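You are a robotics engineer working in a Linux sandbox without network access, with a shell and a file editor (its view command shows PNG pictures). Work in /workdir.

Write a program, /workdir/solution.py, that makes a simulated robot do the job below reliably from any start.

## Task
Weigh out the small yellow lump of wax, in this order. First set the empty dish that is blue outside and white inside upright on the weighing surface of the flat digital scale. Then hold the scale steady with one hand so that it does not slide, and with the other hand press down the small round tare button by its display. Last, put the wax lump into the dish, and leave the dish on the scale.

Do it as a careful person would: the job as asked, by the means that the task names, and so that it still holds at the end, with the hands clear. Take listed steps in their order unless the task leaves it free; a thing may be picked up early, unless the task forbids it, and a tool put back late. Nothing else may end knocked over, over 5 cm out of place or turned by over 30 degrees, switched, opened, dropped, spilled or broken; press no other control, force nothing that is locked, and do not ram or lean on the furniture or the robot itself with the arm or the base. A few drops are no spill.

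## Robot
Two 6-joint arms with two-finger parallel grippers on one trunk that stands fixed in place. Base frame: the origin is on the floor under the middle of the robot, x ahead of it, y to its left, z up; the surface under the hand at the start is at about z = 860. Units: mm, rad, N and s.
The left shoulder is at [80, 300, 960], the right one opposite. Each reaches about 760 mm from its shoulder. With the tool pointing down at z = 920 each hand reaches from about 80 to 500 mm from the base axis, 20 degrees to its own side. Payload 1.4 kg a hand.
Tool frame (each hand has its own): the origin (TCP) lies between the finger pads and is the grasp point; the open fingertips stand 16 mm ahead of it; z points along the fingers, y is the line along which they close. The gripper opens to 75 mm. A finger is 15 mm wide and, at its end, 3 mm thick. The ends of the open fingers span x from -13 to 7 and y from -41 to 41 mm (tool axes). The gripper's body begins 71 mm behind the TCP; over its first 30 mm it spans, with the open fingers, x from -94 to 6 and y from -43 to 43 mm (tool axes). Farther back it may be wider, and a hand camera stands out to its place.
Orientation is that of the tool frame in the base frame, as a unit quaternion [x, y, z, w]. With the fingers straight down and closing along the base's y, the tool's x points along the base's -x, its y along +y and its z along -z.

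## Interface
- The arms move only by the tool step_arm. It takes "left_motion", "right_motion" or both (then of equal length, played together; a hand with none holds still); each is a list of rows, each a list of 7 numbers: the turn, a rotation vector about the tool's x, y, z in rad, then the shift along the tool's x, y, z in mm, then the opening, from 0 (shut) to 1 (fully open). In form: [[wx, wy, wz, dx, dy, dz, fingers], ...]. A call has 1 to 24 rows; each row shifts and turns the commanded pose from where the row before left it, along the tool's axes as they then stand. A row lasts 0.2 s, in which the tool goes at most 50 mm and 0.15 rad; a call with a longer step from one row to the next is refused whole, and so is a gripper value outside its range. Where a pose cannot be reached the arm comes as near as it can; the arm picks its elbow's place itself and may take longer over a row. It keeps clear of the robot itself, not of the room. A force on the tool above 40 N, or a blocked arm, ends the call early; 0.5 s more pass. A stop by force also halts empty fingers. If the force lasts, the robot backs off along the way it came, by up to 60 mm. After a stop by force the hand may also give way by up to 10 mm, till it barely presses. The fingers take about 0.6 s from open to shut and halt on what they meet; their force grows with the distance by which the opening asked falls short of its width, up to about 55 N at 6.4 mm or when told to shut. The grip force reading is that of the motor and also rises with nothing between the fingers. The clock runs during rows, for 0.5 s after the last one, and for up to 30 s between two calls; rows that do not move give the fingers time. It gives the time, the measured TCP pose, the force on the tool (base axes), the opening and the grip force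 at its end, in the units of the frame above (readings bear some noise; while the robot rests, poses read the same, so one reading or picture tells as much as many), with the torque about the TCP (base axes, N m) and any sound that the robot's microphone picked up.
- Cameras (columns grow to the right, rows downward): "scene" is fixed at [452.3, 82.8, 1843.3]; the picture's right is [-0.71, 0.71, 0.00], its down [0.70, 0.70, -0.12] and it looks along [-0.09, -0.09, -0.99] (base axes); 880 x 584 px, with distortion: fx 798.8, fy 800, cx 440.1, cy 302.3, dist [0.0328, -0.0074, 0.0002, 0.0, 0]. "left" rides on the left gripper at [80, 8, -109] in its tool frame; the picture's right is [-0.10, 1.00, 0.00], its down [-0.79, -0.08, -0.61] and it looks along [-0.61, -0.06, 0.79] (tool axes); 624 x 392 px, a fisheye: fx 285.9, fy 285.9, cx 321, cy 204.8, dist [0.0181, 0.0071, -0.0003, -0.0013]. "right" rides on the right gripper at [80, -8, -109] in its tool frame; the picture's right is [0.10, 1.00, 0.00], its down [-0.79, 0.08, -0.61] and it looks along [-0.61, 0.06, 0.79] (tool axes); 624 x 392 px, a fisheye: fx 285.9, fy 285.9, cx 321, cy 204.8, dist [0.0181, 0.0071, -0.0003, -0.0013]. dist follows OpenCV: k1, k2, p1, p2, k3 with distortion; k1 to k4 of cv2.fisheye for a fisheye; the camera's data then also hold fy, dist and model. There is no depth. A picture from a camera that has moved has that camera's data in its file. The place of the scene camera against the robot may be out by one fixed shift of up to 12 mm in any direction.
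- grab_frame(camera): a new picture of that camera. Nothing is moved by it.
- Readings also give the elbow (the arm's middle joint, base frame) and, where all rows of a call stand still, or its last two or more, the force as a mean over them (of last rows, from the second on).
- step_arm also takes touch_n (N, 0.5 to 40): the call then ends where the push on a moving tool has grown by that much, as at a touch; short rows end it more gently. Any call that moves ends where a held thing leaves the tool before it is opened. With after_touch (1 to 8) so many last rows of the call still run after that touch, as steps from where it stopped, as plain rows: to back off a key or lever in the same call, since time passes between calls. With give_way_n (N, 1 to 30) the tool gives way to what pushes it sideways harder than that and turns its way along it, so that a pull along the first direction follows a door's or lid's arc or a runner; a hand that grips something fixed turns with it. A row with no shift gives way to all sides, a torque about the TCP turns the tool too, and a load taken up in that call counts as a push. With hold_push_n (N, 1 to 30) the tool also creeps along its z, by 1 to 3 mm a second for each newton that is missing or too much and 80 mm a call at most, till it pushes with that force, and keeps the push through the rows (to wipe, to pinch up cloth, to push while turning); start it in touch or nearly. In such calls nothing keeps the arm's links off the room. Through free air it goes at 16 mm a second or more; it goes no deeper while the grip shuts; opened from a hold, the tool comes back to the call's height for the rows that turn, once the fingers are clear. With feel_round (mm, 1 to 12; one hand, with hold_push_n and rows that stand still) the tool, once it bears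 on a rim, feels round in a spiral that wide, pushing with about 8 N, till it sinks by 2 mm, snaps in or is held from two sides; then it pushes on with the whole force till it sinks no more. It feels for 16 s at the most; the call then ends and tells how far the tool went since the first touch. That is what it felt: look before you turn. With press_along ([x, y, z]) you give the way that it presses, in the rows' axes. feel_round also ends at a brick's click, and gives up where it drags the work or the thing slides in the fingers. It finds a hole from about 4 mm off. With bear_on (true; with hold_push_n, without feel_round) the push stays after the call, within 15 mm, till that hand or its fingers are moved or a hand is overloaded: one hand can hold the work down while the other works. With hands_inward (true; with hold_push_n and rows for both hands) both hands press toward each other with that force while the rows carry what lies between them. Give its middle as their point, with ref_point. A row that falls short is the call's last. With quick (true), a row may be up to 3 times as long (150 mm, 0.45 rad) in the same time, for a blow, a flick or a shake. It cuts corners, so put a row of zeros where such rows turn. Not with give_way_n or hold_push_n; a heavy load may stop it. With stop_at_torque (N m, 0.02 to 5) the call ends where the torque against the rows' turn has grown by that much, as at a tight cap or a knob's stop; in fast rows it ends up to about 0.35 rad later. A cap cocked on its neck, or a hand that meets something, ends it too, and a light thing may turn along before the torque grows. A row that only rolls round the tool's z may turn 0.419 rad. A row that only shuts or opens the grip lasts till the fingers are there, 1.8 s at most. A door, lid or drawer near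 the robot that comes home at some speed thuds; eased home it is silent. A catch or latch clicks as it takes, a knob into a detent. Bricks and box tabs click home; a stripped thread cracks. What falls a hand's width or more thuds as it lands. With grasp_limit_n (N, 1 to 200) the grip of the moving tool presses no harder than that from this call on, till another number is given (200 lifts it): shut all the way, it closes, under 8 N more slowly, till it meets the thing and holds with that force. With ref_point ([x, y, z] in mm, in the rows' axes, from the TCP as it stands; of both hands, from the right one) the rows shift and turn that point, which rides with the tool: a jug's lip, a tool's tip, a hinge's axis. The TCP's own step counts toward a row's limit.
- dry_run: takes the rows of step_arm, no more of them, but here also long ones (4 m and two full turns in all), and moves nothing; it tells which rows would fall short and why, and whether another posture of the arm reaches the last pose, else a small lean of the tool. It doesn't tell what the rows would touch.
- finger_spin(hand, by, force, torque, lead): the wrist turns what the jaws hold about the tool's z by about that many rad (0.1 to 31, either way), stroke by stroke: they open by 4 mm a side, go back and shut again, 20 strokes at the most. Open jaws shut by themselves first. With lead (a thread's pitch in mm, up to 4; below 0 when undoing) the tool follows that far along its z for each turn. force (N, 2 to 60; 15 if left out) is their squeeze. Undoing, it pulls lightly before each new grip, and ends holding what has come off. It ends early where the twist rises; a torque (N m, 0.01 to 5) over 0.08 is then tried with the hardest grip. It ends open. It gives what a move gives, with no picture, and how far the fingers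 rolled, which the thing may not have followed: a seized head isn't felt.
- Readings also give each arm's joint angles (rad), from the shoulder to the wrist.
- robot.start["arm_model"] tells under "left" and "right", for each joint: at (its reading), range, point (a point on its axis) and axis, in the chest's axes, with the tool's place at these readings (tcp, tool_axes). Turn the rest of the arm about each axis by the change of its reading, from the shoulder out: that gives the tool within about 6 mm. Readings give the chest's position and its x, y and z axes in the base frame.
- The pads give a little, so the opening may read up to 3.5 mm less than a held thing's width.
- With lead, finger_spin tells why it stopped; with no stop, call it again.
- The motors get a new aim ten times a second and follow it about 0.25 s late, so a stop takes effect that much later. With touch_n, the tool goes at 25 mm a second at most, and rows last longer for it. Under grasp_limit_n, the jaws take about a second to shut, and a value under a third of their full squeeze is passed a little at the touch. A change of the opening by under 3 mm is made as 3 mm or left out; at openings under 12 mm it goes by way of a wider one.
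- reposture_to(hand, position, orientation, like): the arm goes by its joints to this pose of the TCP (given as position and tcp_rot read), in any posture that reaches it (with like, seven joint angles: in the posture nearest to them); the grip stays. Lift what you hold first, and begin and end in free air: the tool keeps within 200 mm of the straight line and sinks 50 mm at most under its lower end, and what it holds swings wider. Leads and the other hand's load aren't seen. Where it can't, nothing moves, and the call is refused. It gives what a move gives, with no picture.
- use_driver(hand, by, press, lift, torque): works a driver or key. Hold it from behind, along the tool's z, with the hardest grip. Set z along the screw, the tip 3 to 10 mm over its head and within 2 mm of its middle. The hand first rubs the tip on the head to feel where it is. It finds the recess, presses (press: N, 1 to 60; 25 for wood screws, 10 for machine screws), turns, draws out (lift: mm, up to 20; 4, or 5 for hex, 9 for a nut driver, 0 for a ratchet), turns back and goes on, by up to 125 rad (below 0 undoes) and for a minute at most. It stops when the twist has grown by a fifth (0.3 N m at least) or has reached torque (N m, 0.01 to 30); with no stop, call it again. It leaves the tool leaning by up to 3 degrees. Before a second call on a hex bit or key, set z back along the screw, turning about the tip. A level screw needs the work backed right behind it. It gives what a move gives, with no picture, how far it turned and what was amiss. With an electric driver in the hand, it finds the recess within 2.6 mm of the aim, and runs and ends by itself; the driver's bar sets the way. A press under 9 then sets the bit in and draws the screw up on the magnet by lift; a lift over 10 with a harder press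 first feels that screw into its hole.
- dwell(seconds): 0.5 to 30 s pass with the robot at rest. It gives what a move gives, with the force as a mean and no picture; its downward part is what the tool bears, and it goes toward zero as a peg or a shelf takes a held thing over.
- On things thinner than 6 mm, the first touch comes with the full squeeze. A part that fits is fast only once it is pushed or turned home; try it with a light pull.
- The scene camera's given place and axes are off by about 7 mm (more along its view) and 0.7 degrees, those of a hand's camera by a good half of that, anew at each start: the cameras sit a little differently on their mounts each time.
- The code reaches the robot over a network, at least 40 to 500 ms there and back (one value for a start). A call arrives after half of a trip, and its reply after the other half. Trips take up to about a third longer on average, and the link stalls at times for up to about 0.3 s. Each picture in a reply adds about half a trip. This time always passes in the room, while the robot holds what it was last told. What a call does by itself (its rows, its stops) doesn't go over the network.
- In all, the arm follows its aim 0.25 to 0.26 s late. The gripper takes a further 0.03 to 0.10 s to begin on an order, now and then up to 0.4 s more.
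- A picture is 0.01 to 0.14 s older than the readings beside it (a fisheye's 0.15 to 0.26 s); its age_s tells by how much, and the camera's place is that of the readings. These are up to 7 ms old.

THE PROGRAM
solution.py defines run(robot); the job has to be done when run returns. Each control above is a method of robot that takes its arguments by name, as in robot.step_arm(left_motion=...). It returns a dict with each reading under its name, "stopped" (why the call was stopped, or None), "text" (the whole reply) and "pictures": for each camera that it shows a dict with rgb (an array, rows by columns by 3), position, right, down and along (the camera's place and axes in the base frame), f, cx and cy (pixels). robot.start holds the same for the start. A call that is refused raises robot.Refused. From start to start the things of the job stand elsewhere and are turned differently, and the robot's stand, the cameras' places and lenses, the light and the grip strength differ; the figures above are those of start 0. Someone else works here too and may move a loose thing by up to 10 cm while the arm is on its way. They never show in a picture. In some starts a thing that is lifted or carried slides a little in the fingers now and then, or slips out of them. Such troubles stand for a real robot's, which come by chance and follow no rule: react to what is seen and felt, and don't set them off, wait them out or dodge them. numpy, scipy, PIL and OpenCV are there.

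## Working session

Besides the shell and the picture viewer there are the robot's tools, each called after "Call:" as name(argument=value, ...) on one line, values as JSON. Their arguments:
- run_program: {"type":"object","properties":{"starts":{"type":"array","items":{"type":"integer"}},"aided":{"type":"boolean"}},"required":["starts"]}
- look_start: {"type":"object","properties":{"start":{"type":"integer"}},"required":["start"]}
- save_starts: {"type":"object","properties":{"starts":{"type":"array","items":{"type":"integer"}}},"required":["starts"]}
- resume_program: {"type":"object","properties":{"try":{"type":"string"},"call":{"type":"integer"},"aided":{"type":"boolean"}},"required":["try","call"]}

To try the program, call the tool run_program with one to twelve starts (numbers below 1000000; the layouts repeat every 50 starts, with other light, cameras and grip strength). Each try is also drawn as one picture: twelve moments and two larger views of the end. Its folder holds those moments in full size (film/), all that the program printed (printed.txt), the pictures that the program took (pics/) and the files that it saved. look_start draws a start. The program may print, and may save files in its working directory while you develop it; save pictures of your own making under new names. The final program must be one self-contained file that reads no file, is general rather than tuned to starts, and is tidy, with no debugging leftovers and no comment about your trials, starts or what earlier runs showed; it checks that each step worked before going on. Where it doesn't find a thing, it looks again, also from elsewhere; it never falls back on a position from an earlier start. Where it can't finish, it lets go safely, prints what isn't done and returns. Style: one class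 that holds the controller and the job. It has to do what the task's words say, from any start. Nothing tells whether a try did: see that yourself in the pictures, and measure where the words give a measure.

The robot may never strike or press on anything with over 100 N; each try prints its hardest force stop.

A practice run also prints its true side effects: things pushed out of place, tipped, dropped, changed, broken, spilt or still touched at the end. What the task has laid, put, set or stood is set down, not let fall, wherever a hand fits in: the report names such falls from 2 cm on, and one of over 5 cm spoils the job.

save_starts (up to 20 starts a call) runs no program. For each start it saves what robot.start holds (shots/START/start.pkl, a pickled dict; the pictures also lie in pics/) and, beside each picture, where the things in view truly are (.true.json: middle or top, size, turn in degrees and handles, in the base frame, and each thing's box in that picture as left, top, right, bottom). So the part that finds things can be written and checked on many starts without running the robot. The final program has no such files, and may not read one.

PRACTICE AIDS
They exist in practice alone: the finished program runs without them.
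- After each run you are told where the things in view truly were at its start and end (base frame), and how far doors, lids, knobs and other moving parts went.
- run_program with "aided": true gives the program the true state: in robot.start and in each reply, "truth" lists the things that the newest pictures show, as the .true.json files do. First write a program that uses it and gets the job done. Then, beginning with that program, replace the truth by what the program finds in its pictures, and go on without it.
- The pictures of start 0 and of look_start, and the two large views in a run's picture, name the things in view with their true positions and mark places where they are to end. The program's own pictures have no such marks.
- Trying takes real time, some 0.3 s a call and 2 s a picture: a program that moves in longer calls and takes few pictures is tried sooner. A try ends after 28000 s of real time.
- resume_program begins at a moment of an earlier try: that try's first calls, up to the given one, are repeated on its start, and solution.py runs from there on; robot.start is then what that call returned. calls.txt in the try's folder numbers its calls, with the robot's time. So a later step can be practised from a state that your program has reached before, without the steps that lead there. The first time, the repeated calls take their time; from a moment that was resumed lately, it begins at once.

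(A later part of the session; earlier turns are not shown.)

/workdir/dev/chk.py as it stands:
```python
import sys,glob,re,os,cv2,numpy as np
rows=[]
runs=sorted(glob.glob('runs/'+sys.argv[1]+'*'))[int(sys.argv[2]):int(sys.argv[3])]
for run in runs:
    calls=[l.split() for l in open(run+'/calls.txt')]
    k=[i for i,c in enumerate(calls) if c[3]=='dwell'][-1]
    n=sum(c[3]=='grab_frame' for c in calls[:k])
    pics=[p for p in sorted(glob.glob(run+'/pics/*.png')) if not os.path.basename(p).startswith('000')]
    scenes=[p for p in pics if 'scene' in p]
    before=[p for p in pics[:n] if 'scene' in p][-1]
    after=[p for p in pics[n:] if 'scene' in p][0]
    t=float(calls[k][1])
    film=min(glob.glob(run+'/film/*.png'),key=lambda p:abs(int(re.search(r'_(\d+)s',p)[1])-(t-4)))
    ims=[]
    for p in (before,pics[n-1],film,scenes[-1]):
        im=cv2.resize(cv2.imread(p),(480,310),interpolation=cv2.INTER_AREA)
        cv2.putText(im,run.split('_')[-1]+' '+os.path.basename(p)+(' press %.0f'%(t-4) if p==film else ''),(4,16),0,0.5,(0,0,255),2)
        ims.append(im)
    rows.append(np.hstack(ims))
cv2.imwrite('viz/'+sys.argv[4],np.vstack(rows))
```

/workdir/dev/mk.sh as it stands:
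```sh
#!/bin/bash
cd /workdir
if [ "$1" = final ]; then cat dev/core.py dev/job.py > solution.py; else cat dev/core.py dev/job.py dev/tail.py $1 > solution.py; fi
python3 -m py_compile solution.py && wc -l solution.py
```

Call:
run_program(starts=[127,126,131,139,135,132,130], aided=true)

```text
start 127: the program ran to its end; ended at 113 s after 50 calls; force stops 0; side effects: none; picture: runs/062_start127/film.png
truly, at the start (base frame, mm): weighing dish middle [464.0, 79.0, 875.0], turned -33.0 degrees; pigment scale pan top [543.0, -100.0, 878.0], turned -90.0 degrees; pigment scale middle [525.0, -100.0, 869.0], turned -90.0 degrees; pigment scale tare button middle [439.0, -155.0, 879.0], slid to -0.0 (shut 0.0, open 2.0); wax lump middle [571.0, -383.0, 865.0], turned 2.0 degrees; white tissue middle [747.0, -274.0, 861.0], its own corners [[718.0, -200.0, 861.0], [677.0, -312.0, 860.0], [775.0, -348.0, 860.0], [816.0, -236.0, 862.0]], 100% lying open; lilac tissue middle [749.0, -253.0, 860.0], its own corners [[727.0, -176.0, 860.0], [676.0, -284.0, 860.0], [771.0, -329.0, 860.0], [822.0, -221.0, 860.0]], 100% lying open; granite grinding slab middle [765.0, 385.0, 870.0], turned -87.0 degrees; pigment spoon middle [750.0, 225.0, 867.0], turned 5.0 degrees; porcelain muller middle [685.0, 560.0, 911.0], turned -90.0 degrees; pencil middle [771.0, -192.0, 863.0], turned 157.0 degrees; red pigment jar middle [782.0, -133.0, 917.0], turned -90.0 degrees; mortar middle [536.0, 710.0, 905.0], turned -60.0 degrees; birch painting panel middle [780.0, -520.0, 869.0], turned -94.0 degrees; red-stained jar lid middle [747.0, -37.0, 865.0], turned 90.0 degrees; navy jar lid middle [784.0, 81.0, 865.0], turned -90.0 degrees
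truly, at the end (base frame, mm): weighing dish middle [557.0, -89.0, 893.0], turned -44.0 degrees; pigment scale pan top [543.0, -100.0, 878.0], turned -90.0 degrees; pigment scale middle [525.0, -100.0, 869.0], turned -90.0 degrees; pigment scale tare button middle [439.0, -155.0, 879.0], slid to -0.0 (shut 0.0, open 2.0); wax lump middle [571.0, -383.0, 865.0], turned 2.0 degrees; recipe card middle [480.0, -780.0, 860.0], its own corners [[438.0, -719.0, 860.0], [447.0, -846.0, 860.0], [522.0, -841.0, 860.0], [513.0, -714.0, 860.0]], 100% lying open; batch stamp middle [630.0, -720.0, 899.0], turned -90.0 degrees
truly, parts that move: pigment scale tare button slides from 0 (shut) to 2 (open) mm: -0 at the start, -0 to -0 on the way, -0 at the end
RELEASED 28 rests 36.0 877.0 tilt 5
dish placed; cant

start 126: the program ran to its end; ended at 133 s after 53 calls; force stops 0; side effects: none; picture: runs/062_start126/film.png
truly, at the start (base frame, mm): weighing dish middle [551.0, 281.0, 875.0], turned 90.0 degrees; pigment scale pan top [556.0, -12.0, 878.0], turned -76.0 degrees; pigment scale middle [539.0, -16.0, 869.0], turned -76.0 degrees; pigment scale tare button middle [468.0, -90.0, 879.0], slid to -0.0 (shut 0.0, open 2.0); wax lump middle [490.0, -175.0, 865.0], turned 54.0 degrees; pigment spoon middle [750.0, 275.0, 867.0], turned 5.0 degrees; granite grinding slab middle [765.0, 435.0, 870.0], turned -87.0 degrees; navy jar lid middle [784.0, 131.0, 865.0], turned -90.0 degrees; porcelain muller middle [685.0, 610.0, 911.0], turned -90.0 degrees; white tissue middle [747.0, -224.0, 861.0], its own corners [[718.0, -150.0, 861.0], [677.0, -262.0, 860.0], [775.0, -298.0, 860.0], [816.0, -186.0, 862.0]], 100% lying open
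truly, at the end (base frame, mm): weighing dish middle [560.0, -35.0, 893.0], turned 85.0 degrees; pigment scale pan top [556.0, -12.0, 878.0], turned -76.0 degrees; pigment scale middle [539.0, -16.0, 869.0], turned -76.0 degrees; pigment scale tare button middle [468.0, -90.0, 879.0], slid to -0.0 (shut 0.0, open 2.0); wax lump middle [490.0, -175.0, 865.0], turned 54.0 degrees; recipe card middle [480.0, -730.0, 860.0], its own corners [[438.0, -669.0, 860.0], [447.0, -796.0, 860.0], [522.0, -791.0, 860.0], [513.0, -664.0, 860.0]], 100% lying open
truly, parts that move: pigment scale tare button slides from 0 (shut) to 2 (open) mm: -0 at the start, -0 to -0 on the way, -0 at the end
RELEASED 5 rests 15.9 885.0 tilt 35
dish placed; cant

start 131: the program ran to its end; ended at 149 s after 62 calls; force stops 0; side effects: none; picture: runs/062_start131/film.png
truly, at the start (base frame, mm): weighing dish middle [568.0, 272.0, 875.0], turned -97.0 degrees; pigment scale pan top [652.0, 54.0, 878.0], turned -109.0 degrees; pigment scale middle [635.0, 60.0, 869.0], turned -109.0 degrees; pigment scale tare button middle [536.0, 36.0, 879.0], slid to -0.0 (shut 0.0, open 2.0); wax lump middle [517.0, -205.0, 865.0], turned 18.0 degrees; recipe card middle [580.0, -630.0, 860.0], its own corners [[538.0, -569.0, 860.0], [547.0, -696.0, 860.0], [622.0, -691.0, 860.0], [613.0, -564.0, 860.0]], 100% lying open; batch stamp middle [730.0, -570.0, 899.0], turned -90.0 degrees
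truly, at the end (base frame, mm): weighing dish middle [632.0, 45.0, 893.0], turned -122.0 degrees; pigment scale pan top [652.0, 54.0, 878.0], turned -109.0 degrees; pigment scale middle [635.0, 60.0, 869.0], turned -109.0 degrees; pigment scale tare button middle [536.0, 36.0, 879.0], slid to -0.0 (shut 0.0, open 2.0); wax lump middle [517.0, -205.0, 865.0], turned 18.0 degrees; recipe card middle [580.0, -630.0, 860.0], its own corners [[538.0, -569.0, 860.0], [547.0, -696.0, 860.0], [622.0, -691.0, 860.0], [613.0, -564.0, 860.0]], 100% lying open; ink pad middle [630.0, -800.0, 868.0], turned -90.0 degrees; batch stamp middle [730.0, -570.0, 899.0], turned -90.0 degrees
truly, parts that move: pigment scale tare button slides from 0 (shut) to 2 (open) mm: -0 at the start, -0 to -0 on the way, -0 at the end
setup a thing was moved as the hand came near
RELEASED 12 rests 22.2 884.0 tilt 27
dish placed; cant

start 139: the program ran to its end; ended at 137 s after 55 calls; force stops 0; side effects: none; picture: runs/062_start139/film.png
truly, at the start (base frame, mm): weighing dish middle [509.0, 221.0, 875.0], turned 53.0 degrees; pigment scale pan top [560.0, 21.0, 878.0], turned -108.0 degrees; pigment scale middle [543.0, 27.0, 869.0], turned -108.0 degrees; pigment scale tare button middle [444.0, 2.0, 879.0], slid to -0.0 (shut 0.0, open 2.0); wax lump middle [466.0, -239.0, 865.0], turned -99.0 degrees; white tissue middle [747.0, -174.0, 861.0], its own corners [[718.0, -100.0, 861.0], [677.0, -212.0, 860.0], [775.0, -248.0, 860.0], [816.0, -136.0, 862.0]], 100% lying open; pigment spoon middle [750.0, 325.0, 867.0], turned 5.0 degrees; lilac tissue middle [749.0, -153.0, 860.0], its own corners [[727.0, -76.0, 860.0], [676.0, -184.0, 860.0],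 [771.0, -229.0, 860.0], [822.0, -121.0, 860.0]], 100% lying open; recipe card middle [480.0, -680.0, 860.0], its own corners [[438.0, -619.0, 860.0], [447.0, -746.0, 860.0], [522.0, -741.0, 860.0], [513.0, -614.0, 860.0]], 100% lying open; batch stamp middle [630.0, -620.0, 899.0], turned -90.0 degrees; birch painting panel middle [780.0, -420.0, 869.0], turned -94.0 degrees; navy jar lid middle [784.0, 181.0, 865.0], turned -90.0 degrees; granite grinding slab middle [765.0, 485.0, 870.0], turned -87.0 degrees; red-stained jar lid middle [747.0, 63.0, 865.0], turned 90.0 degrees; pencil middle [771.0, -92.0, 863.0], turned 157.0 degrees
truly, at the end (base frame, mm): weighing dish middle [579.0, 17.0, 893.0], turned 39.0 degrees; pigment scale pan top [560.0, 21.0, 878.0], turned -108.0 degrees; pigment scale middle [543.0, 27.0, 869.0], turned -108.0 degrees; pigment scale tare button middle [444.0, 2.0, 879.0], slid to -0.0 (shut 0.0, open 2.0); wax lump middle [466.0, -239.0, 865.0], turned -99.0 degrees; recipe card middle [480.0, -680.0, 860.0], its own corners [[438.0, -619.0, 860.0], [447.0, -746.0, 860.0], [522.0, -741.0, 860.0], [513.0, -614.0, 860.0]], 100% lying open; batch stamp middle [630.0, -620.0, 899.0], turned -90.0 degrees; ink pad middle [530.0, -850.0, 868.0], turned -90.0 degrees
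truly, parts that move: pigment scale tare button slides from 0 (shut) to 2 (open) mm: -0 at the start, -0 to -0 on the way, -0 at the end
Trouble: the dish slid in the fingers.
RELEASED 8 rests 91.2 875.0 tilt 0
dish placed; cant

start 135: the program ran to its end; ended at 117 s after 51 calls; force stops 0; side effects: none; picture: runs/062_start135/film.png
truly, at the start (base frame, mm): weighing dish middle [550.0, 144.0, 875.0], turned -133.0 degrees; pigment scale pan top [553.0, -71.0, 878.0], turned -80.0 degrees; pigment scale middle [535.0, -74.0, 869.0], turned -80.0 degrees; pigment scale tare button middle [460.0, -143.0, 879.0], slid to -0.0 (shut 0.0, open 2.0); wax lump middle [428.0, -203.0, 865.0], turned -59.0 degrees; white tissue middle [747.0, -224.0, 861.0], its own corners [[718.0, -150.0, 861.0], [677.0, -262.0, 860.0], [775.0, -298.0, 860.0], [816.0, -186.0, 862.0]], 100% lying open; lilac tissue middle [749.0, -203.0, 860.0], its own corners [[727.0, -126.0, 860.0], [676.0, -234.0, 860.0], [771.0, -279.0, 860.0], [822.0, -171.0, 860.0]], 100% lying open; pigment spoon middle [750.0, 275.0, 867.0], turned 5.0 degrees; granite grinding slab middle [765.0, 435.0, 870.0], turned -87.0 degrees; pencil middle [771.0, -142.0, 863.0], turned 157.0 degrees; birch painting panel middle [780.0, -470.0, 869.0], turned -94.0 degrees; navy jar lid middle [784.0, 131.0, 865.0], turned -90.0 degrees; porcelain muller middle [685.0, 610.0, 911.0], turned -90.0 degrees; batch stamp middle [630.0, -670.0, 899.0], turned -90.0 degrees; recipe card middle [480.0, -730.0, 860.0], its own corners [[438.0, -669.0, 860.0], [447.0, -796.0, 860.0], [522.0, -791.0, 860.0], [513.0, -664.0, 860.0]], 100% lying open; red pigment jar middle [782.0, -83.0, 917.0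], turned -90.0 degrees
truly, at the end (base frame, mm): weighing dish middle [551.0, -69.0, 893.0], turned -133.0 degrees; pigment scale pan top [553.0, -71.0, 878.0], turned -80.0 degrees; pigment scale middle [535.0, -74.0, 869.0], turned -80.0 degrees; pigment scale tare button middle [460.0, -143.0, 879.0], slid to -0.0 (shut 0.0, open 2.0); wax lump middle [428.0, -203.0, 865.0], turned -59.0 degrees; recipe card middle [480.0, -730.0, 860.0], its own corners [[438.0, -669.0, 860.0], [447.0, -796.0, 860.0], [522.0, -791.0, 860.0], [513.0, -664.0, 860.0]], 100% lying open; batch stamp middle [630.0, -670.0, 899.0], turned -90.0 degrees; porcelain muller middle [685.0, 610.0, 911.0], turned -90.0 degrees
truly, parts that move: pigment scale tare button slides from 0 (shut) to 2 (open) mm: -0 at the start, -0 to -0 on the way, -0 at the end
RELEASED 20 rests 26.6 883.0 tilt 23
dish placed; cant

start 132: the program ran to its end; ended at 122 s after 54 calls; force stops 0; side effects: none; picture: runs/062_start132/film.png
truly, at the start (base frame, mm): weighing dish middle [587.0, 101.0, 875.0], turned -166.0 degrees; pigment scale pan top [545.0, -89.0, 878.0], turned -91.0 degrees; pigment scale middle [527.0, -89.0, 869.0], turned -91.0 degrees; pigment scale tare button middle [440.0, -143.0, 879.0], slid to -0.0 (shut 0.0, open 2.0); wax lump middle [584.0, -332.0, 865.0], turned 104.0 degrees; white tissue middle [747.0, -224.0, 861.0], its own corners [[718.0, -150.0, 861.0], [677.0, -262.0, 860.0], [775.0, -298.0, 860.0], [816.0, -186.0, 862.0]], 100% lying open; lilac tissue middle [749.0, -203.0, 860.0], its own corners [[727.0, -126.0, 860.0], [676.0, -234.0, 860.0], [771.0, -279.0, 860.0], [822.0, -171.0, 860.0]], 100% lying open; pigment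 spoon middle [750.0, 275.0, 867.0], turned 5.0 degrees; granite grinding slab middle [765.0, 435.0, 870.0], turned -87.0 degrees; pencil middle [771.0, -142.0, 863.0], turned 157.0 degrees; birch painting panel middle [780.0, -470.0, 869.0], turned -94.0 degrees; porcelain muller middle [685.0, 610.0, 911.0], turned -90.0 degrees; navy jar lid middle [784.0, 131.0, 865.0], turned -90.0 degrees; batch stamp middle [630.0, -670.0, 899.0], turned -90.0 degrees; recipe card middle [480.0, -730.0, 860.0], its own corners [[438.0, -669.0, 860.0], [447.0, -796.0, 860.0], [522.0, -791.0, 860.0], [513.0, -664.0, 860.0]], 100% lying open; red pigment jar middle [782.0, -83.0, 917.0], turned -90.0 degrees
truly, at the end (base frame, mm): weighing dish middle [548.0, -97.0, 893.0], turned 140.0 degrees; pigment scale pan top [545.0, -89.0, 878.0], turned -91.0 degrees; pigment scale middle [527.0, -89.0, 869.0], turned -91.0 degrees; pigment scale tare button middle [440.0, -143.0, 879.0], slid to -0.0 (shut 0.0, open 2.0); wax lump middle [584.0, -332.0, 865.0], turned 104.0 degrees; recipe card middle [480.0, -730.0, 860.0], its own corners [[438.0, -669.0, 860.0], [447.0, -796.0, 860.0], [522.0, -791.0, 860.0], [513.0, -664.0, 860.0]], 100% lying open; batch stamp middle [630.0, -670.0, 899.0], turned -90.0 degrees; ink pad middle [530.0, -900.0, 868.0], turned -90.0 degrees
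truly, parts that move: pigment scale tare button slides from 0 (shut) to 2 (open) mm: -0 at the start, -0 to -0 on the way, -0 at the end
RELEASED 40 rests 38.9 877.0 tilt 5
dish placed; cant

start 130: the program ran to its end; ended at 130 s after 50 calls; force stops 0; side effects: none; picture: runs/062_start130/film.png
truly, at the start (base frame, mm): weighing dish middle [389.0, 237.0, 875.0], turned 136.0 degrees; pigment scale pan top [461.0, -5.0, 878.0], turned -69.0 degrees; pigment scale middle [444.0, -12.0, 869.0], turned -69.0 degrees; pigment scale tare button middle [384.0, -94.0, 879.0], slid to -0.0 (shut 0.0, open 2.0); wax lump middle [441.0, -218.0, 865.0], turned -130.0 degrees; white tissue middle [697.0, -174.0, 861.0], its own corners [[668.0, -100.0, 861.0], [627.0, -212.0, 860.0], [725.0, -248.0, 860.0], [766.0, -136.0, 862.0]], 100% lying open; lilac tissue middle [699.0, -153.0, 860.0], its own corners [[677.0, -76.0, 860.0], [626.0, -184.0, 860.0], [721.0, -229.0, 860.0], [772.0, -121.0, 860.0]], 100% lying open; birch painting panel middle [730.0, -420.0, 869.0], turned -94.0 degrees; batch stamp middle [580.0, -620.0, 899.0], turned -90.0 degrees; recipe card middle [430.0, -680.0, 860.0], its own corners [[388.0, -619.0, 860.0], [397.0, -746.0, 860.0], [472.0, -741.0, 860.0], [463.0, -614.0, 860.0]], 100% lying open; pencil middle [721.0, -92.0, 863.0], turned 157.0 degrees; pigment spoon middle [700.0, 325.0, 867.0], turned 5.0 degrees; red pigment jar middle [732.0, -33.0, 917.0], turned -90.0 degrees; navy jar lid middle [734.0, 181.0, 865.0], turned -90.0 degrees
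truly, at the end (base frame, mm): weighing dish middle [479.0, -10.0, 893.0], turned 150.0 degrees; pigment scale pan top [461.0, -5.0, 878.0], turned -69.0 degrees; pigment scale middle [444.0, -12.0, 869.0], turned -69.0 degrees; pigment scale tare button middle [384.0, -94.0, 879.0], slid to -0.0 (shut 0.0, open 2.0); wax lump middle [441.0, -218.0, 865.0], turned -130.0 degrees; recipe card middle [430.0, -680.0, 860.0], its own corners [[388.0, -619.0, 860.0], [397.0, -746.0, 860.0], [472.0, -741.0, 860.0], [463.0, -614.0, 860.0]], 100% lying open; batch stamp middle [580.0, -620.0, 899.0], turned -90.0 degrees; ink pad middle [480.0, -850.0, 868.0], turned -90.0 degrees; granite grinding slab middle [715.0, 485.0, 870.0], turned -87.0 degrees
truly, parts that move: pigment scale tare button slides from 0 (shut) to 2 (open) mm: -0 at the start, -0 to -0 on the way, -0 at the end
RELEASED 18 rests 36.3 877.0 tilt 5
dish placed; cant
```

```bash
cd /workdir; dev/mk.sh final; for r in runs/062*; do echo $r $(grep -h 'RELEASED\|Trouble\|placed\|setup' $r/printed.txt | cut -c1-70 | tr '\n' '|'); done
```

```text
1069 solution.py
runs/062_start126 RELEASED 5 rests 15.9 885.0 tilt 35|dish placed; cant|
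runs/062_start127 RELEASED 28 rests 36.0 877.0 tilt 5|dish placed; cant|
runs/062_start130 RELEASED 18 rests 36.3 877.0 tilt 5|dish placed; cant|
runs/062_start131 setup a thing was moved as the hand came near|RELEASED 12 rests 22.2 884.0 tilt 27|dish placed; cant|
runs/062_start132 RELEASED 40 rests 38.9 877.0 tilt 5|dish placed; cant|
runs/062_start135 RELEASED 20 rests 26.6 883.0 tilt 23|dish placed; cant|
runs/062_start139 Trouble: the dish slid in the fingers.|RELEASED 8 rests 91.2 875.0 tilt 0|dish placed; cant|
```

```bash
cd /workdir; dev/mk.sh final; cp solution.py dev/final_v5.py; md5sum solution.py; awk 'length>120' solution.py | wc -l; grep -c "_SPY\|truth\|open(" solution.py
```

```text
1069 solution.py
b20f3e46b0f0f7ba963b6eb1a3f0b437  solution.py
0
0
```

Call:
run_program(starts=[1047,1048,1049,1050,1051,1052,1053,1054,1055,1056,1057,1094])

```text
start 1047: the program ran to its end; ended at 273 s after 114 calls; force stops 0; side effects: none; picture: runs/063_start1047/film.png
truly, at the start (base frame, mm): weighing dish middle [548.0, 250.0, 875.0], turned 74.0 degrees; pigment scale pan top [546.0, 37.0, 878.0], turned -63.0 degrees; pigment scale middle [530.0, 29.0, 869.0], turned -63.0 degrees; pigment scale tare button middle [479.0, -59.0, 879.0], slid to -0.0 (shut 0.0, open 2.0); wax lump middle [636.0, -182.0, 865.0], turned -40.0 degrees; white tissue middle [747.0, -174.0, 861.0], its own corners [[718.0, -100.0, 861.0], [677.0, -212.0, 860.0], [775.0, -248.0, 860.0], [816.0, -136.0, 862.0]], 100% lying open; pigment spoon middle [750.0, 325.0, 867.0], turned 5.0 degrees; lilac tissue middle [749.0, -153.0, 860.0], its own corners [[727.0, -76.0, 860.0], [676.0, -184.0, 860.0], [771.0, -229.0, 860.0], [822.0, -121.0, 860.0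]], 100% lying open; recipe card middle [480.0, -680.0, 860.0], its own corners [[438.0, -619.0, 860.0], [447.0, -746.0, 860.0], [522.0, -741.0, 860.0], [513.0, -614.0, 860.0]], 100% lying open; batch stamp middle [630.0, -620.0, 899.0], turned -90.0 degrees; birch painting panel middle [780.0, -420.0, 869.0], turned -94.0 degrees; navy jar lid middle [784.0, 181.0, 865.0], turned -90.0 degrees; granite grinding slab middle [765.0, 485.0, 870.0], turned -87.0 degrees; red-stained jar lid middle [747.0, 63.0, 865.0], turned 90.0 degrees; pencil middle [771.0, -92.0, 863.0], turned 157.0 degrees
truly, at the end (base frame, mm): weighing dish middle [558.0, 40.0, 893.0], turned 49.0 degrees; pigment scale pan top [546.0, 37.0, 878.0], turned -63.0 degrees; pigment scale middle [530.0, 29.0, 869.0], turned -63.0 degrees; pigment scale tare button middle [479.0, -60.0, 879.0], slid to -0.0 (shut 0.0, open 2.0); wax lump middle [558.0, 39.0, 891.0], turned 132.0 degrees; recipe card middle [480.0, -680.0, 860.0], its own corners [[438.0, -619.0, 860.0], [447.0, -746.0, 860.0], [522.0, -741.0, 860.0], [513.0, -614.0, 860.0]], 100% lying open; mortar middle [536.0, 810.0, 905.0], turned -60.0 degrees; ink pad middle [530.0, -850.0, 868.0], turned -90.0 degrees; porcelain muller middle [685.0, 660.0, 911.0], turned -90.0 degrees
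truly, parts that move: pigment scale tare button slides from 0 (shut) to 2 (open) mm: -0 at the start, -0 to 2 on the way, -0 at the end
Trouble: the right hand was stopped (stopped in row 3 (right hand): the held thing left the tool; the commanded pose is now the measured one).
The wax is weighed out.

start 1048: the program ran to its end; ended at 228 s after 101 calls; force stops 0; side effects: none; picture: runs/063_start1048/film.png
truly, at the start (base frame, mm): weighing dish middle [559.0, 204.0, 875.0], turned 153.0 degrees; pigment scale pan top [558.0, -57.0, 878.0], turned -79.0 degrees; pigment scale middle [540.0, -60.0, 869.0], turned -79.0 degrees; pigment scale tare button middle [466.0, -130.0, 879.0], slid to -0.0 (shut 0.0, open 2.0); wax lump middle [628.0, -229.0, 865.0], turned 42.0 degrees; white tissue middle [747.0, -224.0, 861.0], its own corners [[718.0, -150.0, 861.0], [677.0, -262.0, 860.0], [775.0, -298.0, 860.0], [816.0, -186.0, 862.0]], 100% lying open; lilac tissue middle [749.0, -203.0, 860.0], its own corners [[727.0, -126.0, 860.0], [676.0, -234.0, 860.0], [771.0, -279.0, 860.0], [822.0, -171.0, 860.0]], 100% lying open; pigment spoon middle [750.0, 275.0, 867.0], turned 5.0 degrees; granite grinding slab middle [765.0, 435.0, 870.0], turned -87.0 degrees; pencil middle [771.0, -142.0, 863.0], turned 157.0 degrees; birch painting panel middle [780.0, -470.0, 869.0], turned -94.0 degrees; porcelain muller middle [685.0, 610.0, 911.0], turned -90.0 degrees; navy jar lid middle [784.0, 131.0, 865.0], turned -90.0 degrees; batch stamp middle [630.0, -670.0, 899.0], turned -90.0 degrees; recipe card middle [480.0, -730.0, 860.0], its own corners [[438.0, -669.0, 860.0], [447.0, -796.0, 860.0], [522.0, -791.0, 860.0], [513.0,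 -664.0, 860.0]], 100% lying open; red pigment jar middle [782.0, -83.0, 917.0], turned -90.0 degrees
truly, at the end (base frame, mm): weighing dish middle [567.0, -70.0, 893.0], turned 126.0 degrees; pigment scale pan top [558.0, -57.0, 878.0], turned -79.0 degrees; pigment scale middle [540.0, -60.0, 869.0], turned -79.0 degrees; pigment scale tare button middle [466.0, -131.0, 879.0], slid to -0.0 (shut 0.0, open 2.0); wax lump middle [562.0, -71.0, 891.0], turned 26.0 degrees; recipe card middle [480.0, -730.0, 860.0], its own corners [[438.0, -669.0, 860.0], [447.0, -796.0, 860.0], [522.0, -791.0, 860.0], [513.0, -664.0, 860.0]], 100% lying open; pestle middle [507.0, 779.0, 954.0], turned -34.0 degrees; mortar middle [536.0, 760.0, 905.0], turned -60.0 degrees; batch stamp middle [630.0, -670.0, 899.0], turned -90.0 degrees; porcelain muller middle [685.0, 610.0, 911.0], turned -90.0 degrees; ink pad middle [530.0, -900.0, 868.0], turned -90.0 degrees
truly, parts that move: pigment scale tare button slides from 0 (shut) to 2 (open) mm: -0 at the start, -0 to 2 on the way, -0 at the end
Trouble: the right hand was stopped (stopped in row 4 (right hand): the held thing left the tool; the commanded pose is now the measured one).
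The wax is weighed out.

start 1049: the program ran to its end; ended at 284 s after 106 calls; force stops 0; side effects: none; picture: runs/063_start1049/film.png
truly, at the start (base frame, mm): weighing dish middle [656.0, 177.0, 875.0], turned 159.0 degrees; pigment scale pan top [601.0, -38.0, 878.0], turned -111.0 degrees; pigment scale middle [584.0, -31.0, 869.0], turned -111.0 degrees; pigment scale tare button middle [484.0, -51.0, 879.0], slid to -0.0 (shut 0.0, open 2.0); wax lump middle [457.0, -267.0, 865.0], turned 149.0 degrees; white tissue middle [797.0, -224.0, 861.0], its own corners [[768.0, -150.0, 861.0], [727.0, -262.0, 860.0], [825.0, -298.0, 860.0], [866.0, -186.0, 862.0]], 100% lying open; lilac tissue middle [799.0, -203.0, 860.0], its own corners [[777.0, -126.0, 860.0], [726.0, -234.0, 860.0], [821.0, -279.0, 860.0], [872.0, -171.0, 860.0]], 100% lying open; pigment spoon middle [800.0, 275.0, 867.0], turned 5.0 degrees; granite grinding slab middle [815.0, 435.0, 870.0], turned -87.0 degrees
truly, at the end (base frame, mm): weighing dish middle [605.0, -41.0, 893.0], turned 138.0 degrees; pigment scale pan top [601.0, -38.0, 878.0], turned -111.0 degrees; pigment scale middle [584.0, -31.0, 869.0], turned -111.0 degrees; pigment scale tare button middle [484.0, -51.0, 879.0], slid to -0.0 (shut 0.0, open 2.0); wax lump middle [613.0, -38.0, 891.0], turned 133.0 degrees; recipe card middle [530.0, -730.0, 860.0], its own corners [[488.0, -669.0, 860.0], [497.0, -796.0, 860.0], [572.0, -791.0, 860.0], [563.0, -664.0, 860.0]], 100% lying open; mortar middle [586.0, 760.0, 905.0], turned -60.0 degrees; batch stamp middle [680.0, -670.0, 899.0], turned -90.0 degrees; porcelain muller middle [735.0, 610.0, 911.0], turned -90.0 degrees
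truly, parts that move: pigment scale tare button slides from 0 (shut) to 2 (open) mm: -0 at the start, -0 to 2 on the way, -0 at the end
Trouble: the right hand was stopped (stopped in row 8 (right hand): the held thing left the tool; the commanded pose is now the measured one).
The wax is weighed out.

start 1050: the program ran to its end; ended at 205 s after 89 calls; force stops 0; side effects: none; picture: runs/063_start1050/film.png
truly, at the start (base frame, mm): weighing dish middle [492.0, 168.0, 875.0], turned 171.0 degrees; pigment scale pan top [518.0, -23.0, 878.0], turned -95.0 degrees; pigment scale middle [500.0, -21.0, 869.0], turned -95.0 degrees; pigment scale tare button middle [409.0, -68.0, 879.0], slid to -0.0 (shut 0.0, open 2.0); wax lump middle [504.0, -311.0, 865.0], turned -34.0 degrees; white tissue middle [747.0, -174.0, 861.0], its own corners [[718.0, -100.0, 861.0], [677.0, -212.0, 860.0], [775.0, -248.0, 860.0], [816.0, -136.0, 862.0]], 100% lying open; pigment spoon middle [750.0, 325.0, 867.0], turned 5.0 degrees; lilac tissue middle [749.0, -153.0, 860.0], its own corners [[727.0, -76.0, 860.0], [676.0, -184.0, 860.0], [771.0, -229.0, 860.0], [822.0, -121.0, 860.0]], 100% lying open; recipe card middle [480.0, -680.0, 860.0], its own corners [[438.0, -619.0, 860.0], [447.0, -746.0, 860.0], [522.0, -741.0, 860.0], [513.0, -614.0, 860.0]], 100% lying open; batch stamp middle [630.0, -620.0, 899.0], turned -90.0 degrees; birch painting panel middle [780.0, -420.0, 869.0], turned -94.0 degrees; navy jar lid middle [784.0, 181.0, 865.0], turned -90.0 degrees; granite grinding slab middle [765.0, 485.0, 870.0], turned -87.0 degrees; red-stained jar lid middle [747.0, 63.0, 865.0], turned 90.0 degrees; pencil middle [771.0, -92.0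, 863.0], turned 157.0 degrees
truly, at the end (base frame, mm): weighing dish middle [521.0, -31.0, 893.0], turned 152.0 degrees; pigment scale pan top [518.0, -23.0, 878.0], turned -95.0 degrees; pigment scale middle [500.0, -21.0, 869.0], turned -95.0 degrees; pigment scale tare button middle [409.0, -68.0, 879.0], slid to -0.0 (shut 0.0, open 2.0); wax lump middle [520.0, -31.0, 891.0], turned -54.0 degrees; recipe card middle [480.0, -680.0, 860.0], its own corners [[438.0, -619.0, 860.0], [447.0, -746.0, 860.0], [522.0, -741.0, 860.0], [513.0, -614.0, 860.0]], 100% lying open; batch stamp middle [630.0, -620.0, 899.0], turned -90.0 degrees; ink pad middle [530.0, -850.0, 868.0], turned -90.0 degrees; porcelain muller middle [685.0, 660.0, 911.0], turned -90.0 degrees
truly, parts that move: pigment scale tare button slides from 0 (shut) to 2 (open) mm: -0 at the start, -0 to 2 on the way, -0 at the end
The wax is weighed out.

start 1051: the program ran to its end; ended at 324 s after 129 calls; force stops 0; side effects: none; picture: runs/063_start1051/film.png
truly, at the start (base frame, mm): weighing dish middle [650.0, 117.0, 875.0], turned 4.0 degrees; pigment scale pan top [563.0, -110.0, 878.0], turned -112.0 degrees; pigment scale middle [546.0, -103.0, 869.0], turned -112.0 degrees; pigment scale tare button middle [446.0, -121.0, 879.0], slid to -0.0 (shut 0.0, open 2.0); wax lump middle [539.0, -276.0, 865.0], turned 64.0 degrees; white tissue middle [797.0, -224.0, 861.0], its own corners [[768.0, -150.0, 861.0], [727.0, -262.0, 860.0], [825.0, -298.0, 860.0], [866.0, -186.0, 862.0]], 100% lying open; lilac tissue middle [799.0, -203.0, 860.0], its own corners [[777.0, -126.0, 860.0], [726.0, -234.0, 860.0], [821.0, -279.0, 860.0], [872.0,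 -171.0, 860.0]], 100% lying open; pigment spoon middle [800.0, 275.0, 867.0], turned 5.0 degrees; granite grinding slab middle [815.0, 435.0, 870.0], turned -87.0 degrees; recipe card middle [530.0, -730.0, 860.0], its own corners [[488.0, -669.0, 860.0], [497.0, -796.0, 860.0], [572.0, -791.0, 860.0], [563.0, -664.0, 860.0]], 100% lying open
truly, at the end (base frame, mm): weighing dish middle [574.0, -108.0, 893.0], turned -10.0 degrees; pigment scale pan top [563.0, -110.0, 878.0], turned -112.0 degrees; pigment scale middle [546.0, -103.0, 869.0], turned -112.0 degrees; pigment scale tare button middle [446.0, -121.0, 879.0], slid to -0.0 (shut 0.0, open 2.0); wax lump middle [578.0, -107.0, 890.0], turned -5.0 degrees; recipe card middle [530.0, -730.0, 860.0], its own corners [[488.0, -669.0, 860.0], [497.0, -796.0, 860.0], [572.0, -791.0, 860.0], [563.0, -664.0, 860.0]], 100% lying open; pestle middle [557.0, 779.0, 954.0], turned -34.0 degrees; mortar middle [586.0, 760.0, 905.0], turned -60.0 degrees; batch stamp middle [680.0, -670.0, 899.0], turned -90.0 degrees; porcelain muller middle [735.0, 610.0, 911.0], turned -90.0 degrees
truly, parts that move: pigment scale tare button slides from 0 (shut) to 2 (open) mm: -0 at the start, -0 to 2 on the way, -0 at the end
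Trouble: the dish slid in the fingers.
Trouble: the left hand was stopped (stopped in row 5 (left hand): the held thing left the tool; the commanded pose is now the measured one).
Trouble: the right hand was stopped (stopped in row 11 (right hand): the held thing left the tool; the commanded pose is now the measured one).
The wax is weighed out.

start 1052: the program ran to its end; ended at 230 s after 89 calls; force stops 0; side effects: none; picture: runs/063_start1052/film.png
truly, at the start (base frame, mm): weighing dish middle [685.0, 192.0, 875.0], turned 83.0 degrees; pigment scale pan top [612.0, -34.0, 878.0], turned -55.0 degrees; pigment scale middle [597.0, -44.0, 869.0], turned -55.0 degrees; pigment scale tare button middle [559.0, -139.0, 879.0], slid to -0.0 (shut 0.0, open 2.0); wax lump middle [510.0, -244.0, 865.0], turned 166.0 degrees
truly, at the end (base frame, mm): weighing dish middle [599.0, -29.0, 893.0], turned 68.0 degrees; pigment scale pan top [612.0, -34.0, 878.0], turned -54.0 degrees; pigment scale middle [597.0, -44.0, 869.0], turned -54.0 degrees; pigment scale tare button middle [559.0, -139.0, 879.0], slid to -0.0 (shut 0.0, open 2.0); wax lump middle [610.0, -23.0, 891.0], turned -151.0 degrees; recipe card middle [580.0, -730.0, 860.0], its own corners [[538.0, -669.0, 860.0], [547.0, -796.0, 860.0], [622.0, -791.0, 860.0], [613.0, -664.0, 860.0]], 100% lying open; pestle middle [607.0, 779.0, 954.0], turned -34.0 degrees; mortar middle [636.0, 760.0, 905.0], turned -60.0 degrees
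truly, parts that move: pigment scale tare button slides from 0 (shut) to 2 (open) mm: -0 at the start, -0 to 2 on the way, -0 at the end; right hot plate heat dial turns from 210 (shut) to 0 (open) degrees: 210 at the start, 210 to 210 on the way, 210 at the end
The wax is weighed out.

start 1053: the program ran to its end; ended at 183 s after 82 calls; force stops 0; side effects: none; picture: runs/063_start1053/film.png
truly, at the start (base frame, mm): weighing dish middle [603.0, 134.0, 875.0], turned 89.0 degrees; pigment scale pan top [566.0, -66.0, 878.0], turned -89.0 degrees; pigment scale middle [548.0, -66.0, 869.0], turned -89.0 degrees; pigment scale tare button middle [463.0, -122.0, 879.0], slid to -0.0 (shut 0.0, open 2.0); wax lump middle [479.0, -275.0, 865.0], turned 179.0 degrees; recipe card middle [530.0, -680.0, 860.0], its own corners [[488.0, -619.0, 860.0], [497.0, -746.0, 860.0], [572.0, -741.0, 860.0], [563.0, -614.0, 860.0]], 100% lying open; white tissue middle [797.0, -174.0, 861.0], its own corners [[768.0, -100.0, 861.0], [727.0, -212.0, 860.0], [825.0, -248.0, 860.0], [866.0, -136.0, 862.0]], 100% lying open; pigment spoon middle [800.0, 325.0, 867.0], turned 5.0 degrees; batch stamp middle [680.0, -620.0, 899.0], turned -90.0 degrees; lilac tissue middle [799.0, -153.0, 860.0], its own corners [[777.0, -76.0, 860.0], [726.0, -184.0, 860.0], [821.0, -229.0, 860.0], [872.0, -121.0, 860.0]], 100% lying open; birch painting panel middle [830.0, -420.0, 869.0], turned -94.0 degrees
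truly, at the end (base frame, mm): weighing dish middle [577.0, -72.0, 893.0], turned 70.0 degrees; pigment scale pan top [566.0, -66.0, 878.0], turned -89.0 degrees; pigment scale middle [548.0, -66.0, 869.0], turned -89.0 degrees; pigment scale tare button middle [463.0, -122.0, 879.0], slid to -0.0 (shut 0.0, open 2.0); wax lump middle [580.0, -68.0, 891.0], turned -154.0 degrees; recipe card middle [530.0, -680.0, 860.0], its own corners [[488.0, -619.0, 860.0], [497.0, -746.0, 860.0], [572.0, -741.0, 860.0], [563.0, -614.0, 860.0]], 100% lying open; pestle middle [557.0, 829.0, 954.0], turned -34.0 degrees; mortar middle [586.0, 810.0, 905.0], turned -60.0 degrees
truly, parts that move: pigment scale tare button slides from 0 (shut) to 2 (open) mm: -0 at the start, -0 to 2 on the way, -0 at the end
Trouble: the dish slid in the fingers.
The wax is weighed out.

start 1054: the program ran to its end; ended at 251 s after 104 calls; force stops 0; side effects: none; picture: runs/063_start1054/film.png
truly, at the start (base frame, mm): weighing dish middle [572.0, 181.0, 875.0], turned -1.0 degrees; pigment scale pan top [546.0, -24.0, 878.0], turned -101.0 degrees; pigment scale middle [528.0, -21.0, 869.0], turned -101.0 degrees; pigment scale tare button middle [433.0, -58.0, 879.0], slid to -0.0 (shut 0.0, open 2.0); wax lump middle [450.0, -206.0, 865.0], turned -44.0 degrees; white tissue middle [747.0, -224.0, 861.0], its own corners [[718.0, -150.0, 861.0], [677.0, -262.0, 860.0], [775.0, -298.0, 860.0], [816.0, -186.0, 862.0]], 100% lying open; lilac tissue middle [749.0, -203.0, 860.0], its own corners [[727.0, -126.0, 860.0], [676.0, -234.0, 860.0], [771.0, -279.0, 860.0], [822.0, -171.0, 860.0]], 100% lying open; pigment spoon middle [750.0, 275.0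, 867.0], turned 5.0 degrees; granite grinding slab middle [765.0, 435.0, 870.0], turned -87.0 degrees; pencil middle [771.0, -142.0, 863.0], turned 157.0 degrees; birch painting panel middle [780.0, -470.0, 869.0], turned -94.0 degrees; porcelain muller middle [685.0, 610.0, 911.0], turned -90.0 degrees; navy jar lid middle [784.0, 131.0, 865.0], turned -90.0 degrees; batch stamp middle [630.0, -670.0, 899.0], turned -90.0 degrees; recipe card middle [480.0, -730.0, 860.0], its own corners [[438.0, -669.0, 860.0], [447.0, -796.0, 860.0], [522.0, -791.0, 860.0], [513.0, -664.0, 860.0]], 100% lying open; red pigment jar middle [782.0, -83.0, 917.0], turned -90.0 degrees
truly, at the end (base frame, mm): weighing dish middle [554.0, -31.0, 893.0], turned -26.0 degrees; pigment scale pan top [546.0, -25.0, 878.0], turned -101.0 degrees; pigment scale middle [528.0, -21.0, 869.0], turned -101.0 degrees; pigment scale tare button middle [433.0, -59.0, 879.0], slid to -0.0 (shut 0.0, open 2.0); wax lump middle [557.0, -29.0, 891.0], turned -19.0 degrees; recipe card middle [480.0, -730.0, 860.0], its own corners [[438.0, -669.0, 860.0], [447.0, -796.0, 860.0], [522.0, -791.0, 860.0], [513.0, -664.0, 860.0]], 100% lying open; batch stamp middle [630.0, -670.0, 899.0], turned -90.0 degrees; porcelain muller middle [685.0, 610.0, 911.0], turned -90.0 degrees; ink pad middle [530.0, -900.0, 868.0], turned -90.0 degrees
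truly, parts that move: pigment scale tare button slides from 0 (shut) to 2 (open) mm: -0 at the start, -0 to 2 on the way, -0 at the end
Trouble: the left hand was stopped (stopped in row 6 (left hand): the held thing left the tool; the commanded pose is now the measured one).
Trouble: the dish slid in the fingers.
The wax is weighed out.

start 1055: the program ran to its end; ended at 219 s after 80 calls; force stops 0; side effects: none; picture: runs/063_start1055/film.png
truly, at the start (base frame, mm): weighing dish middle [483.0, 162.0, 875.0], turned 133.0 degrees; pigment scale pan top [524.0, -119.0, 878.0], turned -76.0 degrees; pigment scale middle [507.0, -123.0, 869.0], turned -76.0 degrees; pigment scale tare button middle [437.0, -197.0, 879.0], slid to -0.0 (shut 0.0, open 2.0); wax lump middle [436.0, -369.0, 865.0], turned -91.0 degrees; white tissue middle [747.0, -274.0, 861.0], its own corners [[718.0, -200.0, 861.0], [677.0, -312.0, 860.0], [775.0, -348.0, 860.0], [816.0, -236.0, 862.0]], 100% lying open; lilac tissue middle [749.0, -253.0, 860.0], its own corners [[727.0, -176.0, 860.0], [676.0, -284.0, 860.0], [771.0, -329.0, 860.0], [822.0, -221.0, 860.0]], 100% lying open; granite grinding slab middle [765.0, 385.0, 870.0], turned -87.0 degrees; pigment spoon middle [750.0, 225.0, 867.0], turned 5.0 degrees; porcelain muller middle [685.0, 560.0, 911.0], turned -90.0 degrees; pencil middle [771.0, -192.0, 863.0], turned 157.0 degrees; red pigment jar middle [782.0, -133.0, 917.0], turned -90.0 degrees; mortar middle [536.0, 710.0, 905.0], turned -60.0 degrees; red-stained jar lid middle [747.0, -37.0, 865.0], turned 90.0 degrees; birch painting panel middle [780.0, -520.0, 869.0], turned -94.0 degrees; pestle middle [507.0, 729.0, 954.0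], turned -34.0 degrees
truly, at the end (base frame, mm): weighing dish middle [530.0, -112.0, 893.0], turned 109.0 degrees; pigment scale pan top [525.0, -119.0, 878.0], turned -76.0 degrees; pigment scale middle [507.0, -123.0, 869.0], turned -76.0 degrees; pigment scale tare button middle [437.0, -198.0, 879.0], slid to -0.0 (shut 0.0, open 2.0); wax lump middle [531.0, -111.0, 891.0], turned -58.0 degrees; pestle middle [507.0, 729.0, 954.0], turned -34.0 degrees; mortar middle [536.0, 710.0, 905.0], turned -60.0 degrees; porcelain muller middle [685.0, 560.0, 911.0], turned -90.0 degrees; batch stamp middle [630.0, -720.0, 899.0], turned -90.0 degrees
truly, parts that move: pigment scale tare button slides from 0 (shut) to 2 (open) mm: -0 at the start, -0 to 2 on the way, -0 at the end
The wax is weighed out.

start 1056: the program ran to its end; ended at 361 s after 152 calls; force stops 0; side effects: none; picture: runs/063_start1056/film.png
truly, at the start (base frame, mm): weighing dish middle [437.0, 244.0, 875.0], turned -24.0 degrees; pigment scale pan top [496.0, -20.0, 878.0], turned -101.0 degrees; pigment scale middle [478.0, -17.0, 869.0], turned -101.0 degrees; pigment scale tare button middle [383.0, -55.0, 879.0], slid to -0.0 (shut 0.0, open 2.0); wax lump middle [599.0, -236.0, 865.0], turned 153.0 degrees; white tissue middle [747.0, -174.0, 861.0], its own corners [[718.0, -100.0, 861.0], [677.0, -212.0, 860.0], [775.0, -248.0, 860.0], [816.0, -136.0, 862.0]], 100% lying open; lilac tissue middle [749.0, -153.0, 860.0], its own corners [[727.0, -76.0, 860.0], [676.0, -184.0, 860.0], [771.0, -229.0, 860.0], [822.0, -121.0, 860.0]], 100% lying open; recipe card middle [480.0, -680.0, 860.0], its own corners [[438.0, -619.0, 860.0], [447.0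, -746.0, 860.0], [522.0, -741.0, 860.0], [513.0, -614.0, 860.0]], 100% lying open; batch stamp middle [630.0, -620.0, 899.0], turned -90.0 degrees; birch painting panel middle [780.0, -420.0, 869.0], turned -94.0 degrees; pencil middle [771.0, -92.0, 863.0], turned 157.0 degrees
truly, at the end (base frame, mm): weighing dish middle [497.0, -18.0, 893.0], turned 154.0 degrees; pigment scale pan top [496.0, -21.0, 878.0], turned -101.0 degrees; pigment scale middle [478.0, -17.0, 869.0], turned -101.0 degrees; pigment scale tare button middle [383.0, -55.0, 879.0], slid to -0.0 (shut 0.0, open 2.0); wax lump middle [497.0, -15.0, 891.0], turned -149.0 degrees; recipe card middle [480.0, -680.0, 860.0], its own corners [[438.0, -619.0, 860.0], [447.0, -746.0, 860.0], [522.0, -741.0, 860.0], [513.0, -614.0, 860.0]], 100% lying open; mortar middle [536.0, 810.0, 905.0], turned -60.0 degrees; ink pad middle [530.0, -850.0, 868.0], turned -90.0 degrees; porcelain muller middle [685.0, 660.0, 911.0], turned -90.0 degrees
truly, parts that move: pigment scale tare button slides from 0 (shut) to 2 (open) mm: -0 at the start, -0 to 2 on the way, -0 at the end
Trouble: the left hand was stopped (stopped in row 8 (left hand): the held thing left the tool; the commanded pose is now the measured one).
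Trouble: the right hand was stopped (stopped in row 4 (right hand): the held thing left the tool; the commanded pose is now the measured one).
Trouble: a thing was moved as the hand came near.
The wax is weighed out.

start 1057: the program ran to its end; ended at 209 s after 82 calls; force stops 0; side effects: none; picture: runs/063_start1057/film.png
truly, at the start (base frame, mm): weighing dish middle [485.0, 156.0, 875.0], turned -168.0 degrees; pigment scale pan top [583.0, -17.0, 878.0], turned -81.0 degrees; pigment scale middle [565.0, -20.0, 869.0], turned -81.0 degrees; pigment scale tare button middle [488.0, -87.0, 879.0], slid to -0.0 (shut 0.0, open 2.0); wax lump middle [481.0, -244.0, 865.0], turned -105.0 degrees; recipe card middle [530.0, -680.0, 860.0], its own corners [[488.0, -619.0, 860.0], [497.0, -746.0, 860.0], [572.0, -741.0, 860.0], [563.0, -614.0, 860.0]], 100% lying open; white tissue middle [797.0, -174.0, 861.0], its own corners [[768.0, -100.0, 861.0], [727.0, -212.0, 860.0], [825.0, -248.0, 860.0], [866.0, -136.0, 862.0]], 100% lying open; pigment spoon middle [800.0, 325.0, 867.0], turned 5.0 degrees; batch stamp middle [680.0, -620.0, 899.0], turned -90.0 degrees; lilac tissue middle [799.0, -153.0, 860.0], its own corners [[777.0, -76.0, 860.0], [726.0, -184.0, 860.0], [821.0, -229.0, 860.0], [872.0, -121.0, 860.0]], 100% lying open
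truly, at the end (base frame, mm): weighing dish middle [596.0, -18.0, 893.0], turned -167.0 degrees; pigment scale pan top [583.0, -17.0, 878.0], turned -81.0 degrees; pigment scale middle [565.0, -20.0, 869.0], turned -81.0 degrees; pigment scale tare button middle [488.0, -87.0, 879.0], slid to -0.0 (shut 0.0, open 2.0); wax lump middle [601.0, -11.0, 891.0], turned -83.0 degrees; recipe card middle [530.0, -680.0, 860.0], its own corners [[488.0, -619.0, 860.0], [497.0, -746.0, 860.0], [572.0, -741.0, 860.0], [563.0, -614.0, 860.0]], 100% lying open; pestle middle [557.0, 829.0, 954.0], turned -34.0 degrees; mortar middle [586.0, 810.0, 905.0], turned -60.0 degrees; ink pad middle [580.0, -850.0, 868.0], turned -90.0 degrees
truly, parts that move: pigment scale tare button slides from 0 (shut) to 2 (open) mm: -0 at the start, -0 to 2 on the way, -0 at the end
The wax is weighed out.

start 1094: the program ran to its end; ended at 251 s after 89 calls; force stops 0; side effects: none; picture: runs/063_start1094/film.png
truly, at the start (base frame, mm): weighing dish middle [429.0, 130.0, 875.0], turned -98.0 degrees; pigment scale pan top [556.0, -118.0, 878.0], turned -101.0 degrees; pigment scale middle [538.0, -115.0, 869.0], turned -101.0 degrees; pigment scale tare button middle [443.0, -153.0, 879.0], slid to -0.0 (shut 0.0, open 2.0); wax lump middle [528.0, -309.0, 865.0], turned 92.0 degrees; white tissue middle [747.0, -274.0, 861.0], its own corners [[718.0, -200.0, 861.0], [677.0, -312.0, 860.0], [775.0, -348.0, 860.0], [816.0, -236.0, 862.0]], 100% lying open; lilac tissue middle [749.0, -253.0, 860.0], its own corners [[727.0, -176.0, 860.0], [676.0, -284.0, 860.0], [771.0, -329.0, 860.0], [822.0, -221.0, 860.0]], 100% lying open; granite grinding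 slab middle [765.0, 385.0, 870.0], turned -87.0 degrees; pigment spoon middle [750.0, 225.0, 867.0], turned 5.0 degrees; porcelain muller middle [685.0, 560.0, 911.0], turned -90.0 degrees; pencil middle [771.0, -192.0, 863.0], turned 157.0 degrees; red pigment jar middle [782.0, -133.0, 917.0], turned -90.0 degrees; mortar middle [536.0, 710.0, 905.0], turned -60.0 degrees; red-stained jar lid middle [747.0, -37.0, 865.0], turned 90.0 degrees; birch painting panel middle [780.0, -520.0, 869.0], turned -94.0 degrees; navy jar lid middle [784.0, 81.0, 865.0], turned -90.0 degrees
truly, at the end (base frame, mm): weighing dish middle [556.0, -118.0, 893.0], turned -107.0 degrees; pigment scale pan top [556.0, -118.0, 878.0], turned -100.0 degrees; pigment scale middle [538.0, -115.0, 869.0], turned -100.0 degrees; pigment scale tare button middle [444.0, -154.0, 879.0], slid to -0.0 (shut 0.0, open 2.0); wax lump middle [557.0, -116.0, 891.0], turned 34.0 degrees; pestle middle [507.0, 729.0, 954.0], turned -34.0 degrees; mortar middle [536.0, 710.0, 905.0], turned -60.0 degrees; recipe card middle [480.0, -780.0, 860.0], its own corners [[438.0, -719.0, 860.0], [447.0, -846.0, 860.0], [522.0, -841.0, 860.0], [513.0, -714.0, 860.0]], 100% lying open; porcelain muller middle [685.0, 560.0, 911.0], turned -90.0 degrees; batch stamp middle [630.0, -720.0, 899.0], turned -90.0 degrees
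truly, parts that move: pigment scale tare button slides from 0 (shut) to 2 (open) mm: -0 at the start, -0 to 2 on the way, -0 at the end
Trouble: a thing was moved as the hand came near.
The wax is weighed out.
```

```bash
cd /workdir; python3 dev/chk.py 063 0 6 a.png; python3 dev/chk.py 063 6 12 b.png; python3 - <<'E'
import cv2,numpy as np
a,b=cv2.imread('viz/a.png'),cv2.imread('viz/b.png')
cv2.imwrite('viz/c.png',cv2.resize(np.hstack([a[:,480:],b[:,480:]]),None,fx=0.68,fy=0.68,interpolation=cv2.INTER_AREA))
E
for s in 1047 1048 1049 1051 1054 1056; do echo $s $(ls runs/063_start$s/pics | grep png | grep -v ^000 | sed -E 's/_(.).*/\1/' | tr '\n' ' '); done
```

```text
1047 007s 013l 016l 020l 028l 036s 042l 044l 052r 054r 071s 075r 077r 082r 091r 105s 110r 112r 117r 124r 134r 136r 145s
1048 007s 012l 015l 019l 029l 037s 043l 045l 053r 055r 071s 075r 077r 082r 088s 092r 094r 099r 106r 119r 128s
1049 007s 013l 016l 020l 029l 037s 043l 045l 054r 056r 074s 078r 080r 085r 092r 101s 106r 108r 113r 124r 133s
1051 007s 013l 016l 020l 041s 047r 050r 054r 060r 068s 073l 075l 082r 084r 099s 104r 106r 111r 121s 124r 127r 131r 138r 149r 151r 160s
1054 007s 013l 016l 018l 022l 030s 036l 038l 041l 045l 057l 059l 068s 073l 075l 082r 085r 101s 105r 107r 111r 123r 133s
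1056 007s 013l 016l 018l 022l 033s 039r 042r 046r 055r 063s 067l 069l 076r 078r 094s 098r 100r 104r 115r 123r 129s 132r 136r 139r 142s 145r 149r 152r 154r 159r 165r 179r 186s
```

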